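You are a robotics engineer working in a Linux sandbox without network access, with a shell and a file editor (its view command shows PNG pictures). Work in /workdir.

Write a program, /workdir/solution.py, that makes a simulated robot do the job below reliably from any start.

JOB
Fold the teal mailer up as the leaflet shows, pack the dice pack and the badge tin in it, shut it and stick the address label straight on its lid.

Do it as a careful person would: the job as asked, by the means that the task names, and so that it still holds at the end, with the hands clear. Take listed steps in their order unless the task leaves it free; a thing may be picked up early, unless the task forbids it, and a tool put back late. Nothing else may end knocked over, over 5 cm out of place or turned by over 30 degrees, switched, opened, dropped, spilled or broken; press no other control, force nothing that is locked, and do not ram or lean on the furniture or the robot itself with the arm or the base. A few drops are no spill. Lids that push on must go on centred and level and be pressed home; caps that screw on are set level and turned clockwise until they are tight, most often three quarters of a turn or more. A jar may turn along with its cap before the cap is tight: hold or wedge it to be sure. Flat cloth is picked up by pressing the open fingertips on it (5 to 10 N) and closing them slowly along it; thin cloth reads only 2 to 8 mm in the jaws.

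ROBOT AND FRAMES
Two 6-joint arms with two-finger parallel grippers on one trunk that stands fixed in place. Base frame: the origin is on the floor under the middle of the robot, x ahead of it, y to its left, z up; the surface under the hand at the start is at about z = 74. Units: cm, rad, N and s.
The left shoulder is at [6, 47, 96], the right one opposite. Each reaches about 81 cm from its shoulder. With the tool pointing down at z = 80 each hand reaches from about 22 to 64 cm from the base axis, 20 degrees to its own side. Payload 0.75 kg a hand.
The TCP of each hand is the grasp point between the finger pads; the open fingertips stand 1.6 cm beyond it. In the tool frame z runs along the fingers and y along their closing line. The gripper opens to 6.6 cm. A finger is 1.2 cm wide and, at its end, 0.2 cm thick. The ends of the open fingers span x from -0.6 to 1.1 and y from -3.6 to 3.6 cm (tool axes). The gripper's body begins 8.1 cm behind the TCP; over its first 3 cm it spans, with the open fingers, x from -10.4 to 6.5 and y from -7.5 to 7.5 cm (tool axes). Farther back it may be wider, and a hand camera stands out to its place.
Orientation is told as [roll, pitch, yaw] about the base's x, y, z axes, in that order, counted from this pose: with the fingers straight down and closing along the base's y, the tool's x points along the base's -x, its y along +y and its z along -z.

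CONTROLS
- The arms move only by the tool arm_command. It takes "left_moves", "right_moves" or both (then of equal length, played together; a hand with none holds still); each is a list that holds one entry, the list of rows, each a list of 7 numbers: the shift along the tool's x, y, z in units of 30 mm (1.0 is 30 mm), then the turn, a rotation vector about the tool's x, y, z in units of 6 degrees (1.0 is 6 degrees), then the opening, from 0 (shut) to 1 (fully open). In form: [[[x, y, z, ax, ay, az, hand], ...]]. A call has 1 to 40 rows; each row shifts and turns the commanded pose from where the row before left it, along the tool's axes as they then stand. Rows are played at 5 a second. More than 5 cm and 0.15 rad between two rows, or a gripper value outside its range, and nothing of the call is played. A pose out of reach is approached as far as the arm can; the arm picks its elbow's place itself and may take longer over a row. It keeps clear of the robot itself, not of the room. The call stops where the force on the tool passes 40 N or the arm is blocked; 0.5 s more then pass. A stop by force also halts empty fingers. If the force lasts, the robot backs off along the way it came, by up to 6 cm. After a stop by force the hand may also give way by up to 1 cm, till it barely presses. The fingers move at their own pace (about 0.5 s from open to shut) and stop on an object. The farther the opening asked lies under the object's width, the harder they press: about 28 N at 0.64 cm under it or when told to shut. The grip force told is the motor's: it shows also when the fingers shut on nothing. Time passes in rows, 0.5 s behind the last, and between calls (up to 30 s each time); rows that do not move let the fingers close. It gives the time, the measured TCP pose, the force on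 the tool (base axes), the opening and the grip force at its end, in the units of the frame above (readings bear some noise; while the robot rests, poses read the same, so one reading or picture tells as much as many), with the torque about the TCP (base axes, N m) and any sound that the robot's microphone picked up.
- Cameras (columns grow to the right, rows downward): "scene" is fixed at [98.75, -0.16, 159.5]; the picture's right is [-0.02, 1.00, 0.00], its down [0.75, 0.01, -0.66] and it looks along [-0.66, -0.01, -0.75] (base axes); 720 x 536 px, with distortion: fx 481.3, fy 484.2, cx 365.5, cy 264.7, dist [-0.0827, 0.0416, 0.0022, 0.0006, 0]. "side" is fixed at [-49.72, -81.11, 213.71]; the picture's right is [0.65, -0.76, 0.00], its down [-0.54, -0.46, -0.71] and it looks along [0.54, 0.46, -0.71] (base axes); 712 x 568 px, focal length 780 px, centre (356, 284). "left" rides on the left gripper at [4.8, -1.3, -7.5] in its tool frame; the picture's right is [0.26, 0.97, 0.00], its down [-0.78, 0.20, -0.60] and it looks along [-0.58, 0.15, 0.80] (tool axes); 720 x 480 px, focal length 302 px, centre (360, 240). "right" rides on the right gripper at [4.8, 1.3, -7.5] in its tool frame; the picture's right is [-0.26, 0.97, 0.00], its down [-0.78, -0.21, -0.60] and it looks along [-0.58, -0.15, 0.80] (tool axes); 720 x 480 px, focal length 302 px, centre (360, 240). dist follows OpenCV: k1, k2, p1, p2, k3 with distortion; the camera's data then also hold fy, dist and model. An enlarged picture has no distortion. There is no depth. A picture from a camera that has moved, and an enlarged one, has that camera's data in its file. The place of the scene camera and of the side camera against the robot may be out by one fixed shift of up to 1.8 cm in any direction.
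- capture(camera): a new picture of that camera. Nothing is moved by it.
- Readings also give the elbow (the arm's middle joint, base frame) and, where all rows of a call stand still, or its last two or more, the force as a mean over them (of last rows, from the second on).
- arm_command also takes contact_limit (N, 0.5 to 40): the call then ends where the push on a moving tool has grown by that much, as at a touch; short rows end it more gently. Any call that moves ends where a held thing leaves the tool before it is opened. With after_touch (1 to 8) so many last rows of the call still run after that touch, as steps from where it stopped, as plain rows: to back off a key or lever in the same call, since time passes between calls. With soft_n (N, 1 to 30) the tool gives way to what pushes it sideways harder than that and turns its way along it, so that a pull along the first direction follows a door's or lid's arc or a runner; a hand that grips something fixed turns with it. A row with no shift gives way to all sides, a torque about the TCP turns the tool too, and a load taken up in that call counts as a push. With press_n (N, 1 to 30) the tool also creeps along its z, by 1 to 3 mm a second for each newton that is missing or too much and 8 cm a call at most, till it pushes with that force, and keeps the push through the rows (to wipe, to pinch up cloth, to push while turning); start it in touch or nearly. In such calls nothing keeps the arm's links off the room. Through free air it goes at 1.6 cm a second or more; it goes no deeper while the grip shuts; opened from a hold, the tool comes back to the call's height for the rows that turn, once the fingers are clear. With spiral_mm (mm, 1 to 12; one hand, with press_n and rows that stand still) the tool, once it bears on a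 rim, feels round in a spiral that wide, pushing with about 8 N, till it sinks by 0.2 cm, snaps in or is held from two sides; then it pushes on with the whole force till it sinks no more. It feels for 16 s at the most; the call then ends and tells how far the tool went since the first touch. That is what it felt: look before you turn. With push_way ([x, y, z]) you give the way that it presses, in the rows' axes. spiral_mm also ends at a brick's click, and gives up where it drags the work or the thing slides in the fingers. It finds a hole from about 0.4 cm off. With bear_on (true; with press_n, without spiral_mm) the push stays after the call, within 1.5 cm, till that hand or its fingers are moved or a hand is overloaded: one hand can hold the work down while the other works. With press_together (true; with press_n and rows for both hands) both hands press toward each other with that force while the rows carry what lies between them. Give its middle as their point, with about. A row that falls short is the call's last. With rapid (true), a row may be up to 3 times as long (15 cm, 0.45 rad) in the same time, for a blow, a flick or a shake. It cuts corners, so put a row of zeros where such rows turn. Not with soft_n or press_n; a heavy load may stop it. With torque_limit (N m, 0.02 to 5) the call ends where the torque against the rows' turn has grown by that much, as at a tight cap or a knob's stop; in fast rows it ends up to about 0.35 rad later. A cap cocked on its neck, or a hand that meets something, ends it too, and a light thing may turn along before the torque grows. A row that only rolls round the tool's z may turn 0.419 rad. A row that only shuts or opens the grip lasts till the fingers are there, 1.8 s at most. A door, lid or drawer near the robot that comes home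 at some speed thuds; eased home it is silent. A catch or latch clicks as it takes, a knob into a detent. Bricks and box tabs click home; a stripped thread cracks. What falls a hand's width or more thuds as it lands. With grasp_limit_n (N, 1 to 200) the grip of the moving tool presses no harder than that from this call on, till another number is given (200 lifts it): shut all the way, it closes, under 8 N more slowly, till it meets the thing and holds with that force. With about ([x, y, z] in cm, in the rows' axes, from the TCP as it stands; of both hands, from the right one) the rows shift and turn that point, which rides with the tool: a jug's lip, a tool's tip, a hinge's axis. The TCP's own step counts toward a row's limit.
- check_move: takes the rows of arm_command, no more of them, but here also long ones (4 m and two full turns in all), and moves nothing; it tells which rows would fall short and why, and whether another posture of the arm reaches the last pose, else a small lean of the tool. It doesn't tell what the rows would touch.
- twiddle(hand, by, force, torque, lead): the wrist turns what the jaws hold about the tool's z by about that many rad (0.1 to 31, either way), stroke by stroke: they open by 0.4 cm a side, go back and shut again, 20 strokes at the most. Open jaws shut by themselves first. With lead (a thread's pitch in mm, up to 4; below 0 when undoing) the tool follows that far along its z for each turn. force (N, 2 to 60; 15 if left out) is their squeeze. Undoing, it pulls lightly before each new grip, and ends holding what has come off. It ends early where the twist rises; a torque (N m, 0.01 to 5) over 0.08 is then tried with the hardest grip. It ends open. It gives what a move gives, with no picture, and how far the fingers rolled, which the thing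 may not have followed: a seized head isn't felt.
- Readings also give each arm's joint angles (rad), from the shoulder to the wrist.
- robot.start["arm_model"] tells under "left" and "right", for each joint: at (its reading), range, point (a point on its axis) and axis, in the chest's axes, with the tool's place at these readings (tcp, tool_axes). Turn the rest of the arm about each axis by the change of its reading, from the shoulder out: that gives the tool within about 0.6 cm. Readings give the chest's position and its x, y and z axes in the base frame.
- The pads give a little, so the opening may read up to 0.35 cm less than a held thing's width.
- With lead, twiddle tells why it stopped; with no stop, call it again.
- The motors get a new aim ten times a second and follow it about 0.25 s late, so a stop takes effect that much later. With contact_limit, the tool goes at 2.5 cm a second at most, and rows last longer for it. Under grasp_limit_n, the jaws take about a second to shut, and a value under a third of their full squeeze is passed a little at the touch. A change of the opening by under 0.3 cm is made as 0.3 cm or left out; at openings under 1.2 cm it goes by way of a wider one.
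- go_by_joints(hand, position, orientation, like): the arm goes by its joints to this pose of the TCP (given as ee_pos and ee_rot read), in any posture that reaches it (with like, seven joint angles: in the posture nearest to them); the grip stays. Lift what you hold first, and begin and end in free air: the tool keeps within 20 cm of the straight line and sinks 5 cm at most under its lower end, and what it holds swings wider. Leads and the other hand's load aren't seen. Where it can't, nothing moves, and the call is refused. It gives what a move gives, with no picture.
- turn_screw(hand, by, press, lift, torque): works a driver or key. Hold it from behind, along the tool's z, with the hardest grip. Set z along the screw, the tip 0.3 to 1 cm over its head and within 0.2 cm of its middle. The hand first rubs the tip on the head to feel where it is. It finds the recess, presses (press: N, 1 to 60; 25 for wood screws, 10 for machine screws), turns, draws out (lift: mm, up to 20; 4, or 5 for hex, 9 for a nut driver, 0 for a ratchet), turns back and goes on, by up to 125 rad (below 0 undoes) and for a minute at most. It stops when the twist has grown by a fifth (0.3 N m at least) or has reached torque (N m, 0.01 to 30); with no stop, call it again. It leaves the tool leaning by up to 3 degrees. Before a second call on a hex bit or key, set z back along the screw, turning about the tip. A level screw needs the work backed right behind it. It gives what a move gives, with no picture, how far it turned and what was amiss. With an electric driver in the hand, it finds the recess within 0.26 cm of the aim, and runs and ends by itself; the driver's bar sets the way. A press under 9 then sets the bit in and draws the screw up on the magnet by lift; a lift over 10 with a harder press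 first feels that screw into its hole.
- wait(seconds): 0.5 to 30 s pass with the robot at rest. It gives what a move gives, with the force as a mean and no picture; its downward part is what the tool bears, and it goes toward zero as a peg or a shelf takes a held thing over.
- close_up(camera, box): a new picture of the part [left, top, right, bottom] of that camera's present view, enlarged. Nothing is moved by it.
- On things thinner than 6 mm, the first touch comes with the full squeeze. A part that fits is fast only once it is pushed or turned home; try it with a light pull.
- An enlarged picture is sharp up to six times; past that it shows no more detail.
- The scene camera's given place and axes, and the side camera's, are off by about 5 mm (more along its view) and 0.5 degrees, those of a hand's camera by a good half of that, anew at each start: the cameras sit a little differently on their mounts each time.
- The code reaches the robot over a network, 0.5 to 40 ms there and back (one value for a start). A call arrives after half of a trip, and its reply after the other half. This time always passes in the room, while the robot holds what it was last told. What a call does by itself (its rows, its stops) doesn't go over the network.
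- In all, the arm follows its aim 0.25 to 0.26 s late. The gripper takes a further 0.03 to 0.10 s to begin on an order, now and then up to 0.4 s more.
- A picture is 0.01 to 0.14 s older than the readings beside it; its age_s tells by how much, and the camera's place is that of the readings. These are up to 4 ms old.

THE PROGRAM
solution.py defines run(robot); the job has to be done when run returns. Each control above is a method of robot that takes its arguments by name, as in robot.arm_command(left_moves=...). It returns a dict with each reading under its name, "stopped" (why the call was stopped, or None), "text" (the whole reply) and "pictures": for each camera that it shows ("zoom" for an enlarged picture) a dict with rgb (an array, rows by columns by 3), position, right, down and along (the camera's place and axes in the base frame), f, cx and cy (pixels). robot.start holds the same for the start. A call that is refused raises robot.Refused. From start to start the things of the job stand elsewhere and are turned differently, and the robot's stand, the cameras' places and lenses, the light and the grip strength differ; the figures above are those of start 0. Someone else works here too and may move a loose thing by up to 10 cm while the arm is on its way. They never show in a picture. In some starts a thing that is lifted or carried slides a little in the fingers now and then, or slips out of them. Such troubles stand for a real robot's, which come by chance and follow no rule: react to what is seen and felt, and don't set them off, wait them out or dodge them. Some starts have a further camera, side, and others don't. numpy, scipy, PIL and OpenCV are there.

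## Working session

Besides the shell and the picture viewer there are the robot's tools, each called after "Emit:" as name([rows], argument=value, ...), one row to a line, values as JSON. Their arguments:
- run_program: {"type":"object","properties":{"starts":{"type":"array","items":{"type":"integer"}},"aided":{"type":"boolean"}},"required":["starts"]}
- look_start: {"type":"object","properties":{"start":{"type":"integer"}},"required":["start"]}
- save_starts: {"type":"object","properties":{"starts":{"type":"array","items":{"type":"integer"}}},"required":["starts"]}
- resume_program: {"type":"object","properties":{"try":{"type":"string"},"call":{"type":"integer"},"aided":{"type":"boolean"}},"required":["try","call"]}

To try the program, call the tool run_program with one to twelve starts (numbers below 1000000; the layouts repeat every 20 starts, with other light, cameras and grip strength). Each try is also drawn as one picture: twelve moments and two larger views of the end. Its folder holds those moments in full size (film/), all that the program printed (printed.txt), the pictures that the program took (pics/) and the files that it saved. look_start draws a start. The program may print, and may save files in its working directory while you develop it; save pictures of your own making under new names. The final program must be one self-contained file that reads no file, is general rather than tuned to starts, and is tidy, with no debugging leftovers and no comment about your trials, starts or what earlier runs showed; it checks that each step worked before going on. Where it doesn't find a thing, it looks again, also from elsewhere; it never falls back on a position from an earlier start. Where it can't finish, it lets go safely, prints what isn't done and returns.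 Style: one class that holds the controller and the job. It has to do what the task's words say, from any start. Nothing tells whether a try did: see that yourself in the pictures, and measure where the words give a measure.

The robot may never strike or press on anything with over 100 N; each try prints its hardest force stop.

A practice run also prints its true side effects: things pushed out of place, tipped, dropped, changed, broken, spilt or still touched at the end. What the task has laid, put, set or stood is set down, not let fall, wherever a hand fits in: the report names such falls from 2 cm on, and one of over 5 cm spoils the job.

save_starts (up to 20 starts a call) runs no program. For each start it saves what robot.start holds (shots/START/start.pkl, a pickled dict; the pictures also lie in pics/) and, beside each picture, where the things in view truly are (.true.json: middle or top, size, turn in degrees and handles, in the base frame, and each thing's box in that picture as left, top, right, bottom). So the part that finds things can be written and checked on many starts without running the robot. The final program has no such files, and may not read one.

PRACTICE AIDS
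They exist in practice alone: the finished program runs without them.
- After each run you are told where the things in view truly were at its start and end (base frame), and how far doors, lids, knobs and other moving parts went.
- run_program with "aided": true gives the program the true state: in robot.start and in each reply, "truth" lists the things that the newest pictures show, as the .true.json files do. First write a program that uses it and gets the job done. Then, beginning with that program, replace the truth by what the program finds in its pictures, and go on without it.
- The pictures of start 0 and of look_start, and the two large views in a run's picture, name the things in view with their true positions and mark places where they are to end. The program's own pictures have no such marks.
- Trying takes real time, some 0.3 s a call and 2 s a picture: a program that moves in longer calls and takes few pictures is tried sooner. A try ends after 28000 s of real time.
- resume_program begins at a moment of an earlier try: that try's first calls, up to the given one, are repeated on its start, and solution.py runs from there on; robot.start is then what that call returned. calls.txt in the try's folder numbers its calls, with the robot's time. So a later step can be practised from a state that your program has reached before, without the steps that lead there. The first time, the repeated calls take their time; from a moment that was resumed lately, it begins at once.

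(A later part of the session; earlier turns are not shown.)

```bash
cd /workdir && ls && wc -l src/*.py
```

```text
cal.pkl
dev
fit0.py
fit1.py
fit2.py
geo.py
pics
rect.py
runs
shots
solution.py
src
start0
t.py
v
  361 src/a_base.py
  225 src/b_motion.py
  267 src/c_vision.py
  736 src/d_job.py
 1589 total
```

```bash
cd /workdir && cat src/d_job.py
```

```text
    # Working the card

    def insist(self, step, done, scan=None, tries=4):
        """Repeats a step until it has worked, looking at the mailer after each go."""
        for _ in range(tries):
            if done():
                return
            try:
                step()
                self.survey(scan)
            except RuntimeError as trouble:
                print('Trying again:', trouble)
                self.withdraw()
                self.box = self.search_card([self.look(side) for side in HANDS])
                self.stand_by(*HANDS)
                self.survey(scan)
        if not done():
            raise RuntimeError('the card does not stay as it should')

    def lies_at(self, place, leeway):
        return np.linalg.norm((self.box - (*place, SQUARE)) * (.75, .75, 13)) < leeway

    def lay(self, place, step):
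        """Brings the mailer square to a place, with more leeway after each go."""
        leeway = iter(np.linspace(1, 2.5, 6))
        self.insist(step, lambda: self.lies_at(place, next(leeway)), tries=5)

    def way_to(self, place, pace):
        """Shifts and turns, in the mailer's frame, that take it square to a place."""
        shift, spin = self.in_box((*place, SQUARE))[0], SQUARE - self.box[2]
        count = int(max(2, np.linalg.norm(shift) / pace, abs(spin) / .06))
        return [(shift * u, turn(UP * spin * u)) for u in np.arange(1, count + 1) / count]

    def drag(self, place, x, y):
        """Slides the mailer under two fingertips; it ends away from the robot, which takes up the joints' play."""
        def slide(spot):
            path = [spot] + [shift + Q @ spot for shift, Q in way]
            ways = [unit(b - a + 1e-6) * [1, 1, 0] for a, b in zip(path, path[1:])]
            return [key(at, push=2 * ahead - 6.5 * UP) for at, ahead in zip(path[1:], ways)]

        way = self.way_to((place[0] - 3, place[1]), .8)
        way += [(way[-1][0] + way[-1][1] @ [0, run, 0], way[-1][1]) for run in (.75, 1.5, 2.25, 3)]
        self.swing({side: key((side * x, y, 8), self.squared() @ lean(side, 12, -7), 0) for side in HANDS})
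        self.move({side: [key((side * x, y, 1.5)), key((side * x, y, .35), rows=2), key(push=-6.5 * UP)] for side in HANDS})
        spots = {side: vec(*self.tip(side)[:2], .35) for side in HANDS}
        self.move({side: slide(spots[side]) for side in HANDS})
        self.box = vec(*place, SQUARE)
        for _ in range(4):
            lags = {side: (spots[side] - self.tip(side)) * [1, 1, 0] for side in HANDS}
            if max(map(np.linalg.norm, lags.values())) < .4:
                break
            self.move({side: [key(push=self.push[side] + 1.5 * lags[side], rows=2)] for side in HANDS})
        self.move({side: [key(push=-6.5 * UP, rows=2), key(push=0), key(spots[side] + UP * 1.2, rows=2),
                          key(spots[side] + [side * 2, -1, 8])] for side in HANDS})
        self.stand_by(*HANDS)

    def pin(self, x, y, R, force):
        """The right hand's fingertips hold flat card down on the table."""
        self.swing({RIGHT: key((x + 4, y - 2, 7.5), R, 0)})
        self.go(RIGHT, key((x, y, 3.3)), key((x, y, 1.3)), key((x, y, .32), rows=3), key(push=-force * UP))

    def unpin(self):
        at = self.goal(RIGHT)[0]
        self.go(RIGHT, key(push=-4 * UP, rows=2), key(push=0), key(at + UP, rows=2), key(at + UP * 3), key(at + [4, -2, 7]))

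    def pry(self, side, hinge, y, length, top, force, rows):
        """Pushes a fingertip against a flat flap's cut edge and carries the edge up by friction."""
        R, way = lean(side, 18), inward(side, 1, 0)
        edge = vec(side * (hinge + length), y, 0)
        self.swing({side: key(edge - way * 1.5 + UP * 7, R, .7, finger=lower(R))})
        for near in (edge + UP * .06, edge + UP * .16, edge + UP * .24):
            if (edge - self.tip(side)) @ way > .45:
                self.go(side, key(near - way + UP * .7, push=0), key(near - way * .6, push=-2 * UP, rows=2),
                        key(near - way * .1, push=way * force - 2 * UP, rows=2))
        self.go(side, key(edge - way * .1, push=way * force - 8 * UP, rows=3))
        arc = [key(edge + way * length - (length + .1) * (way * np.cos(a) - UP * np.sin(a)),
                   push=force * (way * np.cos(a) - UP * np.sin(a))) for a in np.radians(np.linspace(0, top, rows + 1)[1:])]
        height = length * np.sin(np.radians(top))
        self.go(side, key(push=way * force - UP, rows=2), *arc, key(), key(edge - way * .5 + UP * height, push=0),
                key(edge - way * 1.5 + UP * 5), pace=5)

    def scoop(self, edge, at, R):
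        """The left hand slides a finger under a raised flap and pinches it."""
        way = unit(R[:, 2] * [1, 1, 0])
        under = vec(*edge, 0) + way * 1.5
        self.swing({LEFT: key(under - way * 3.5 + UP * 6, R, .4, finger=lower(R))})
        self.go(LEFT, key(under - way * 3.3 + UP), key(under - way * 3 + UP * .45, rows=2), key(under + UP * .45, rows=5),
                key(under + UP), key(at - UP * .2, rows=3), key(at, jaw=0, rows=5), key(rows=3, finger=0))
        if self.width(LEFT) > .08:
            return True
        self.leave(LEFT, key(jaw=.4), key(at - R[:, 2] * 6))
        return False

    def raise_back(self):
        """Takes the lid by its left wing and pulls the back wall up and over by it, sparing the lid's crease."""
        def wing(back, fold=None):
            fold = np.interp(back, [0, 60], [40, 8]) if fold is None else fold
            return flap_grip({'back': back, 'lid': max(-7, -back / 3), 'left wing': fold}, 'left wing', -11.4, 18, -18)

        first = self.folds['back'] * (self.folds['back'] > 28)
        if not first:
            self.pin(4, 16, lean(RIGHT, 35), 18)
            self.pry(LEFT, 8.22, 17.6, 4.92, top=42, force=5.5, rows=4)
            pinched = self.scoop((-13.1, 18.5), *wing(0))
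            self.unpin()
            if not pinched:
                return self.stand_by(RIGHT)
        self.pin(4, -3.6, tilt(RIGHT, 42, -10, -100), 16)
        if first:
            at, R = wing(first, 5)[0], wing(first)[1]
            self.swing({LEFT: key(at - R[:, 2] * 9 + [0, -8, 0], R, .8)})
            self.go(LEFT, key(at - R[:, 2] * 6), key(at, rows=4), key(*wing(first), jaw=0, rows=5), key(rows=2))
        self.go(LEFT, *[key(*wing(back)) for back in np.arange(75, first, -5)[::-1]], key(rows=5), key(*wing(62), rows=2))
        self.unpin()
        self.pin(17.8, 0, lean(RIGHT, 22), 16)
        self.go(LEFT, *[key(*wing(back)) for back in range(67, 133, 5)])
        self.wait(5)
        self.go(LEFT, *[key(*wing(*folds)) for folds in ((125, 4), (117, 0), (109, -12), (100, -22), (92, -22), (85, -5))])
        at, R = wing(85, -5)
        self.leave(LEFT, key(jaw=.5, rows=4), key(at - R[:, 2] * 6), key(at - R[:, 2] * 8 + [0, -8, 0]))
        self.unpin()
        self.stand_by(RIGHT)
        self.folds['back'] = 68

    def squash(self, end, x, r):
        """Presses a wall slowly far past upright, so that its crease sets square."""
        way = on_wall(end, x, 151, r)[1]
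        self.go(LEFT, key(on_wall(end, x, 151, r)[0], push=way * 7, rows=10))
        for force in np.minimum(7 + .7 * np.arange(1, 13), 13):
            _, y, z = self.tip(LEFT)
            angle = np.degrees(np.arctan2(z - CARD / 2, end * y - 5.4)) + 2
            if angle > 157:
                break
            self.go(LEFT, key(on_wall(end, x, max(151, angle + 3), r)[0], push=way * force, rows=5))
        self.wait(1)

    def set_back(self):
        """Reaches behind the raised lid and presses the back wall over."""
        def wall(angle, r=5, force=0, rows=1):
            at, way = on_wall(1, -4, angle, r)
            return key(at, push=way * force, rows=rows)

        def behind(angle):
            at = on_wall(1, -6, angle, 14)[0] + [0, 6, 0]
            return [key((-21, -2, 17), lean(LEFT, 40), 0), key(at + [-14, 0, 2], lean(LEFT, 50)), key(at)]

        self.pin(17.8, 0, lean(RIGHT, 22), 16)
        self.go(LEFT, *behind(self.folds['back']), key((-5, 9, 13.5)), key((-4, 4, 13), lean(LEFT, 32, -8)),
                wall(115, 9), key(R=lean(LEFT, 28, -8)), wall(128, 6, 1.5), wall(135, 5, 2.5, 3), wall(142, 5, 4, 3))
        self.squash(1, -4, 5)
        self.go(LEFT, wall(140), wall(125, 7), key((-4, 5, 14)), *behind(80)[::-1])
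        self.unpin()
        self.stand_by(*HANDS)
        self.folds.update({'back': 94, 'left back ear': -38, 'right back ear': -38})

    def raise_front(self):
        """Takes the front wall by its left ear and bends it until its edge stays off the table."""
        def ear(front):
            folds = {'front': front, 'left front ear': np.interp(front, [0, 50], [40, 30])}
            return flap_grip(folds, 'left front ear', -12.3, -8.6, 6)

        self.pin(4, -3.6, tilt(RIGHT, 48, 10, -105), 16)
        self.pry(LEFT, 9, -8, 4.9, top=45, force=3, rows=5)
        if self.scoop((-13.9, -8.7), *ear(0)):
            self.go(LEFT, *[key(*ear(front)) for front in (*range(5, 46, 5), 40, 30)])
            at, R = ear(30)
            self.leave(LEFT, key(jaw=.4, rows=4), key(at - R[:, 2] * 5))
        self.unpin()
        self.stand_by(RIGHT)

    def set_front(self):
        """Ploughs the front wall up from below and presses it over."""
        def wall(angle, r=5.2, force=0, rows=1):
            at, way = on_wall(-1, 5, angle, r)
            return key(at, push=way * force, rows=rows)

        first = max(8, self.folds['front'] - 15)
        start = on_wall(-1, 5, 0, 7)[0]
        self.pin(12, -1.5, tilt(RIGHT, 42, -5, -100), 16)
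        self.swing({LEFT: key((-8, -13, 10), tilt(LEFT, 15, 60, 30), 0)})
        self.go(LEFT, key(start + UP * 7, tilt(LEFT, 34, 58, 30)), key(start + UP * .55), wall(first, 5.3),
                *[wall(a, force=np.interp(a, [15, 45], [.5, 2.2])) for a in range(15, 136, 8) if a > first], wall(142, 5.2, 4, 4))
        self.squash(-1, 5, 5.2)
        self.go(LEFT, *[wall(angle) for angle in range(143, 70, -12)], wall(60, 7), key((-8, -10, 10)))
        self.unpin()
        self.stand_by(*HANDS)
        self.folds.update({'front': 92, 'left front ear': -31, 'right front ear': -31})

    def pinch(self, side, at, R, jaw, force):
        """Comes down over a standing panel's edge, pinches it and bears down on it."""
        self.go(side, key(at - R[:, 2] * 5.5, R, jaw, finger=0), key(at, rows=4), key(jaw=0, rows=4), key(rows=2),
                key(push=-force * UP, rows=3))
        if not .08 < self.width(side) < 1.3:
            raise RuntimeError(f'the {HANDS[side]} hand missed the card')

    def unpinch(self, side, *keys):
        at, R = self.goal(side)
        self.leave(side, key(jaw=.5, rows=3), key(at - R[:, 2] * 6), *keys)

    def steady(self, side):
        """The other hand holds the mailer for work on one side: by the front wall, or by the finished left wall."""
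        if side == LEFT and not self.holds(RIGHT):
            self.swing({RIGHT: key((9, -5.4, 12), lean(RIGHT, 18, 0, 90), .55)})
            self.pinch(RIGHT, vec(6, -5.4, 3.6), lean(RIGHT, 18, 0, 90), .55, 10)
        if side == RIGHT and not self.holds(LEFT):
            self.swing({LEFT: key((-9, -5, 12), lean(LEFT, 0, 30), .45)})
            self.pinch(LEFT, vec(-9, -1, 3.8), lean(LEFT, 0, 30), .45, 10)

    def carry(self, side, place):
        """The hand that holds the mailer for work on one side slides it square to a place."""
        self.steady(side)
        at, R = self.goal(-side)
        self.go(-side, key(push=-UP), *[key(shift + Q @ at, Q @ R) for shift, Q in self.way_to(place, 1.2)],
                key(push=-10 * UP, rows=2))
        self.box = vec(*place, SQUARE)

    def bring(self, side, place):
        self.insist(lambda: self.carry(side, place), lambda: np.linalg.norm(self.box[:2] - place) < 1.6)

    def put_back(self):
        self.carry(RIGHT, FOR_REST)
        self.unpinch(LEFT)

    def fold_ear(self, side, end):
        """A fingertip takes one ear round, well past square; at the back the hand passes the lid's wing."""
        name = f"{HANDS[side]} {'front' if end < 0 else 'back'} ear"
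        folds = {**self.folds, 'front': 90} if side == LEFT else self.folds
        hand = ([48] * 4, (8, 0, -5, -5), [15] * 4) if end < 0 else ((50, 52, 52, 52), (-10, 15, 17, 22), (0, -18, -15, 15))

        def ear(angle, off=.5, force=0):
            height = np.interp(angle, [90, 152], [1.9, 1.5])
            at, Q = on_panel({**folds, name: angle}, name, side * 12.2, end * (5.25 + height), -off)
            return key(at, tilt(side, *[np.interp(angle, [-10, 40, 80, 140], row) for row in hand]), push=Q[:, 2] * force)

        start = ear(min(self.folds[name], 0))
        before = start['at'] + [0, end * 2.4, 0]
        self.swing({side: key((side * 19, before[1] * .6, 8), start['R'], 0)})
        self.go(side, key(before + [side * 3.5, 0, 4.5]), key(before + [side, 0, .5]), key(before), start,
                *[ear(angle, force=np.interp(angle, [0, 25], [0, .8])) for angle in np.linspace(0, 156, 14)])
        self.wait(3)
        self.go(side, *[ear(angle) for angle in np.linspace(156, 75, 5)[1:]], key(ear(75, 6)['at'] + UP * 3))
        self.folds[name] = 90

    def fold_ears(self, side):
        self.steady(side)
        for end, wall in ((-1, 'front'), (1, 'back')):
            if self.folds[f'{HANDS[side]} {wall} ear'] < 75:
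                self.fold_ear(side, end)
        self.stand_by(side)

    def take_side(self, side, last):
        """Runs the open fingers along a side wall's faces and raises it to an angle."""
        angle = self.folds[HANDS[side] + ' outer wall']
        if angle < 25:
            R = lean(side, 50)
            self.swing({side: key(beside(side, 24.5, 7), R, .9, finger=lower(R))})
            keys = [key(beside(side, 23.5, 1.5)), key(beside(side, 21, 1), rows=3),
                    key(beside(side, 19.5, 1.3), push=inward(side, .3, .3), rows=2),
                    key(beside(side, 17.3, 2.2), jaw=.7, push=inward(side, .6, .8), rows=3)]
        else:
            R = lean(side, min(50, 88 - angle))
            self.swing({side: key(on_side(side, angle, 15), R, .9)})
            keys = [key(on_side(side, angle, 7), rows=5), key(on_side(side, angle, 6.3), jaw=.4, finger=lower(lean(side, 50)))]
        for to, by, back, jaw in ((33, 50, 0, .4), (55, 32, 0, .3), (72, 15, 15, .3), (89, -3, 25, .3)):
            if angle < to <= last:
                push = inward(side, np.cos(np.radians(by)), np.sin(np.radians(by)))
                keys.append(key(on_side(side, to, 6.2), lean(side, by, back), jaw, 3, push))
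        self.go(side, *keys)

    def pry_side(self, side):
        self.steady(side)
        self.pry(side, 9.33, 0, 12.24, top=48, force=3, rows=9)
        self.stand_by(side)

    def raise_side(self, side):
        self.steady(side)
        if side == RIGHT and (self.folds['lid'] > 3 or self.folds['right outer wall'] > 25):
            self.straighten_lid()
        self.take_side(side, 89)
        self.wait(2)
        self.leave(side, key(on_side(side, 72, 6.5), lean(side, 15, 15)), key(on_side(side, 55, 7.5), lean(side, 32), .6),
< truncated lines 282-444 >
...height = place, 13
        raise RuntimeError(f'the {name} is not to be seen')

    def room(self, side, poses):
        """How much room the joints, and the hand before the robot's own platform, have in (tip, tool axes) poses."""
        least = .6
        for at, wanted in poses:
            try:
                q = self.solve(side, at - wanted @ TIP, wanted)
            except RuntimeError:
                return -np.inf
            tcp, R = self.true_pose(side, q, self.cal[side])
            x, _, z = (tcp + HAND_CORNERS @ R.T).T
            gap = np.maximum(x - PLATFORM[0], z - PLATFORM[1]).min()
            askew = np.linalg.norm(turn_vector(R.T @ box_frame(self.box)[1] @ wanted))
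            least = min(least, (q - Q_LOW).min() - askew, (Q_HIGH - q).min() - askew, q[4] - .1, gap / 4)
        return least

    def grasp_for(self, name, place):
        """The left hand's axes for taking a thing: across its width, with the fingers clear of its neighbour."""
        at, Q = self.in_box(place)
        others = [self.in_box(spot)[0] for other, spot in self.places.items() if other not in (name, LABEL)]
        choices = []
        for angle in (90, 270) if name == DICE else range(0, 360, 20):
            about = (Q if name == DICE else np.eye(3)) @ rz(angle)
            crowded = sum(max(0, 5 - np.linalg.norm(at + about[:, 0] * x - other)) for other in others for x in (-3.6, 3.6))
            for aside, back in ((0, 14), (0, 24), (0, 4), (8, 14), (-8, 14)):
                R = about @ lean(LEFT, aside, back, 180)
                room = self.room(LEFT, [(at + shift, R) for shift in (UP * .75, UP * 5, UP * 5 - R[:, 2] * 7)])
                choices.append((room - crowded - .02 * abs(aside) - .01 * abs(back - 14) + .05 * about[0, 0], R))
        return at + UP * .75, max(choices, key=lambda choice: choice[0])[1]

    def pick(self, name):
        """Takes a thing off the table, after a last look from right above it."""
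        place = self.seek(LEFT, name)
        for _ in range(4):
            at, R = self.grasp_for(name, place)
            self.swing({LEFT: key(at - R[:, 2] * 7 + UP * 4, R, 1)})
            self.go(LEFT, key(at - R[:, 2] * 7))
            met, seen = self.find_thing(self.look(LEFT), name, 0)
            if met > .6 and np.linalg.norm(seen[:2] - place[:2]) < 1.2 and (name == TIN or abs(np.sin(seen[2] - place[2])) < .15):
                break
            self.go(LEFT, key(at + UP * 11))
            place = seen if met > .6 else self.seek(LEFT, name)
        else:
            raise RuntimeError(f'the {name} does not lie still')
        at = self.in_box(seen)[0] + UP * .75
        self.go(LEFT, key(at - R[:, 2] * 2.5), key(at, rows=4), key(rows=2), key(jaw=0, rows=4), key(rows=2))
        if self.width(LEFT) > 1.3:
            self.go(LEFT, key(at + UP * 4.5, rows=3))
        if self.width(LEFT) < 1.3:
            raise RuntimeError(f'the {name} was missed')

    def put(self, at, back_off):
        """Sets the held thing down and lets go."""
        self.go(LEFT, key(at + UP * 2), key(at, rows=4), key(rows=2))
        held = self.width(LEFT)
        self.go(LEFT, key(jaw=min(1, (held + 1.1) / SPAN), rows=3), key(rows=3), key(at + back_off))
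        if held < 1.3:
            raise RuntimeError('it slipped out of the fingers')

    def clutter(self, spot):
        """How far the colours around a spot differ, which is little where the table is bare."""
        view = self.look_over(LEFT, spot, 18)
        pixels = project(vec(*spot, TABLE) + DISC, view['eye'], view['axes'])[0]
        colours = cv2.GaussianBlur(view['image'], (0, 0), 1.5) + 10
        return np.ptp(np.percentile(sample(colours[..., 2] / colours.sum(2), pixels), (1, 99)))

    def make_room(self):
        """Moves a thing aside that lies where the left side wall is to be worked."""
        def in_the_way(name):
            return 27 < self.places[name][0] < 61 and self.places[name][1] < 31

        def move_aside(name):
            spot = min(SPARE_SPOTS, key=lambda spot: max(self.clutter(spot), .03))
            self.pick(name)
            at = self.in_box((*spot, 0))[0] + UP * .8
            turns = [rz(angle) @ self.goal(LEFT)[1] for angle in sorted(range(-180, 180, 30), key=abs)]
            R = max(turns, key=lambda R: min(.3, self.room(LEFT, [(at, R), (at + UP * 10, R)])))
            self.swing({LEFT: key(at + UP * 4.5, R)})
            self.put(at, UP * 10)
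            self.places[name] = vec(*spot, 0)
            self.seek(LEFT, name)
            self.stand_by(LEFT)

        for name in (DICE, TIN):
            self.seek(LEFT, name)
        self.stand_by(LEFT)
        for name in (DICE, TIN):
            self.insist(lambda: move_aside(name), lambda: not in_the_way(name))

    def is_packed(self, name):
        return name in self.places and (np.abs(self.in_box(self.places[name])[0][:2]) < (7, 4.2)).all()

    def look_inside(self, name):
        self.go(LEFT, key((0, -2, 11), jaw=1))
        met, place = self.find_thing(self.look(LEFT), name, CARD)
        if met > .4 and abs(self.in_box(place)[0][0]) < 7:
            self.places[name] = place
        self.go(LEFT, key((-18, -6, 14)))
        self.stand_by(LEFT)

    def pack(self, name, x):
        R = lean(LEFT, 0, 14, 180)
        try:
            self.pick(name)
        except RuntimeError:
            self.withdraw()
            self.swing({LEFT: key((-18, -6, 14), R, 1)})
            return self.look_inside(name)
        self.swing({LEFT: key((-26, -1, 5.3), R)})
        self.go(LEFT, key((-15, -2, 5.3)), key((-13, -2, 8.5)), key((x, -1.5, 8.5)), key((x, -.5, 6)))
        self.put(vec(x, -.5, 1.1), vec(0, -1.5, 8))
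        self.look_inside(name)

    def peel_label(self):
        """The right hand pinches the label's free corner and lifts it off the feeder; returns its bearing on the label."""
        place = self.seek(RIGHT, LABEL)
        middle, Q = self.in_box((*place[:2], SQUARE + (place[2] - SQUARE + np.pi / 2) % np.pi - np.pi / 2))
        corner = middle + Q @ LABEL_CORNER + UP * FEEDER_TOP

        def ease(choice):
            bearing, by = choice
            R, landing = Q @ rz(-bearing) @ lean(RIGHT, by), rz(-bearing) @ lean(RIGHT, 79)
            poses = [(corner + shift, R) for shift in (0, UP * 8, UP * 8 - R[:, 2] * 5)]
            poses += [(LABEL_SPOT + LABEL_CORNER + shift, landing) for shift in (UP, UP * 6, vec(12, -2, 10))]
            return min(self.room(RIGHT, poses), .3) - .004 * abs(bearing - 18) - .015 * (72 - by)

        bearing, by = max(((bearing, by) for bearing in range(-6, 25, 3) for by in (72, 66)), key=ease)
        R = Q @ rz(-bearing) @ lean(RIGHT, by)
        way = unit(R[:, 2] * [1, 1, 0])
        self.swing({RIGHT: key(corner - way * 5 + UP * 10, R, .4)})
        self.go(RIGHT, key(corner - way * 3), key(corner, rows=5), key(rows=3), key(jaw=0, rows=4), key(rows=4))
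        self.go(RIGHT, *[key(corner + Q @ vec(0, y, z), rows=6) for y, z in ((0, 1), (0, 2.5), (.5, 5), (0, 8))])
        return bearing

    def lay_label(self):
        """Lines the label up over the lid and lands it far corner first; the left hand holds it while the right slips out."""
        def landing(height, by):
            slack = 9.2 - np.sqrt(9.2 ** 2 - min(height, 3.3) ** 2)
            return key(corner + unit([-6.9, 6.1, 0]) * slack + UP * height, about @ lean(RIGHT, by), rows=6)

        corner, about = LABEL_SPOT + LABEL_CORNER, rz(-self.peel_label())
        self.swing({RIGHT: key(corner + [12, -2, 10], about @ lean(RIGHT, 76))})
        self.go(RIGHT, key(corner + UP * 6, about @ lean(RIGHT, 80)), key(rows=5))
        middle, Q = self.see_label(HELD_LABEL, 6)
        corner, about = LABEL_SPOT + Q.T @ (corner - middle), Q.T @ about
        self.go(RIGHT, *[landing(height, 80) for height in (6, 3.5, 2.5, 1.6)], landing(1, 78))
        spot = LABEL_SPOT + [-1.7, .5, 0]
        self.swing({LEFT: key(spot + [-3, 0, 7], lean(LEFT, 20, 0, -90), .55)})
        self.go(LEFT, key(spot + UP * 3), key(spot + UP, rows=2), key(spot, push=-7 * UP, rows=5), key(rows=3))
        self.go(RIGHT, key(jaw=.15, rows=3, finger=lower(about @ lean(RIGHT, 78))), key(rows=3))
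        self.go(RIGHT, key(self.goal(RIGHT)[0] + about @ [3, 0, 0], rows=6), key(corner + [10, -3, 6]))
        self.labelled = True
        self.stand_by(RIGHT)
        self.leave(LEFT, key(spot + [-1, 0, 5]))

    def see_label(self, name, height):
        """Middle and axes of the label at a height over the lid."""
        met, place = 0, None
        for x, y in ((-1, -1), (-3, -4), (-3, 2)):
            if met < .65:
                self.swing({LEFT: key(LABEL_SPOT + [x, y, height + 10], lean(LEFT, 6, 3), 1)})
                met, place = max((met, place), self.find_thing(self.look(LEFT), name, LID_TOP + height), key=lambda found: found[0])
        if met < .45:
            raise RuntimeError('the label is not to be seen over the lid')
        middle, Q = self.in_box(place)
        return middle + UP * LID_TOP, Q * [np.sign(Q[0, 0]), np.sign(Q[0, 0]), 1]

    def rub_label(self):
        """Presses the label on all over."""
        middle, Q = self.see_label(LABEL, 0)
        dabs = []
        for spread in (1.4, 3.8, 6.2):
            for y in (0, 1.4, 2.8, -1.4, -2.8):
                at = middle + Q[:, 1] * y
                dabs += [key(at + UP * .8, Q @ lean(LEFT, 0, 8), spread / SPAN, 2), key(at, push=-4 * UP, rows=3),
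                         key(at + UP * .8, push=0, rows=2)]
        self.go(LEFT, key(middle + UP * 3), *dabs)
        self.leave(LEFT, key(middle + UP * 6))

    # The job

    def find_mailer(self):
        self.park()
        self.box = self.search_card([self.look(side) for side in HANDS])
        self.insist(lambda: self.calibrate(FIRST_LOOKS), lambda: self.sightings)

    def square_up(self):
        self.lay(FOR_LID, lambda: self.drag(FOR_LID, 11.5, 2.5))
        self.insist(lambda: self.calibrate(SECOND_LOOKS), lambda: len(self.sightings) > 1)

    def fold_back(self):
        def next_step():
            if self.folds['back'] < 54:
                return self.raise_back()
            return self.set_back() if self.lies_at(FOR_BACK, 1.8) else self.drag(FOR_BACK, 16, -2.5)

        self.insist(next_step, lambda: self.folds['back'] > 87,
                    {'back': (0, 110), 'lid': (-4, 28), 'left back ear': (-60, 10), 'right back ear': (-60, 10)}, tries=12)

    def fold_front(self):
        self.lay(FOR_FRONT, lambda: self.drag(FOR_FRONT, 16, -2.5))
        self.insist(self.raise_front, lambda: self.folds['front'] > 10, {'front': (0, 40), 'left front ear': (0, 40)}, tries=6)
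        self.insist(self.set_front, lambda: self.folds['front'] > 85,
                    {'front': (0, 110), 'left front ear': (-60, 20), 'right front ear': (-60, 20)})

    def fold_ears_in(self, side):
        ears = {f'{HANDS[side]} {wall} ear': (-70, 110) for wall in ('front', 'back')}
        self.bring(side, FOR_SIDE[side])
        self.insist(lambda: self.fold_ears(side), lambda: all(self.folds[ear] > 75 for ear in ears), ears)

    def fold_side(self, side):
        outer, top, inner = (f'{HANDS[side]} {name}' for name in ('outer wall', 'wall top', 'inner wall'))
        self.insist(lambda: self.pry_side(side), lambda: self.folds[outer] > 7, {outer: (0, 40)}, tries=6)
        self.insist(lambda: self.raise_side(side), lambda: self.folds[outer] > 35, {outer: (0, 80)})
        if side == RIGHT:
            self.bring(side, FOR_REST)
        self.insist(lambda: self.crease_side(side), lambda: self.folds[top] + self.folds[inner] > 25,
                    {top: (0, 70), outer: (30, 70)})

    def lock_side(self, side):
        outer, top, inner = (f'{HANDS[side]} {name}' for name in ('outer wall', 'wall top', 'inner wall'))
        self.clicked = False
        self.insist(lambda: self.roll_side(side), lambda: self.clicked and self.folds[outer] > 82,
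                    {outer: (38, 94), top: (30, 94), inner: (2, 110)})
        self.locked |= {name for name in NAMES if name.startswith(HANDS[side]) and 'wing' not in name}
        self.folds.update(dict.fromkeys(self.locked, 90))
        self.unpinch(-side)

    def pack_things(self):
        for name, x in ((TIN, 3.3), (DICE, -3.3)):
            self.insist(lambda: self.pack(name, x), lambda: self.is_packed(name), tries=6)

    def fold_wings(self):
        self.outlook = HIGH_OUTLOOK
        for side in HANDS:
            name = HANDS[side] + ' wing'
            self.insist(lambda: self.fold_wing(side), lambda: self.folds[name] > 87, {name: (0, 110), 'lid': (-10, 18)})

    def shut(self):
        def next_step():
            if self.folds['lid'] < 20 and not self.lies_at(FOR_REST, 2.2):
                return self.put_back()
            if self.folds['tuck'] < 25:
                return self.crease_tuck()
            return self.shut_lid() if self.folds['lid'] < 68 else self.press_lid()

        self.insist(next_step, lambda: self.folds['lid'] > 81, {'lid': (-10, 94), 'tuck': (-20, 110)}, tries=8)

    def stick_label(self):
        self.insist(self.lay_label, lambda: self.labelled, tries=3)
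        self.rub_label()
        self.survey()
        middle, Q = self.see_label(LABEL, 0)
        if np.linalg.norm(middle - LABEL_SPOT) > 1.5 or abs(Q[1, 0]) > .1:
            raise RuntimeError('the label sits askew')

    def stages(self):
        return [('finding the mailer', self.find_mailer),
                ('making room', self.make_room),
                ('laying the mailer square', self.square_up),
                ('folding the back wall', self.fold_back),
                ('folding the front wall', self.fold_front),
                ('folding the left ears', lambda: self.fold_ears_in(LEFT)),
                ('raising the left wall', lambda: self.fold_side(LEFT)),
                ('locking the left wall', lambda: self.lock_side(LEFT)),
                ('folding the right ears', lambda: self.fold_ears_in(RIGHT)),
                ('raising the right wall', lambda: self.fold_side(RIGHT)),
                ('locking the right wall', lambda: self.lock_side(RIGHT)),
                ('packing', self.pack_things),
                ('folding the wings', self.fold_wings),
                ('shutting the lid', self.shut),
                ('sticking the label on', self.stick_label)]

    def run(self):
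        stages = self.stages()
        for i, (_, stage) in enumerate(stages):
            try:
                stage()
            except RuntimeError as trouble:
                print(f"Not done: {', '.join(name for name, _ in stages[i:])} ({trouble}).")
                break
        else:
            print('The mailer is folded, packed, shut and labelled.')
        try:
            self.withdraw()
        except RuntimeError as trouble:
            print(f'The hands are not parked ({trouble}).')


def run(robot):
    MailerPacker(robot).run()
```

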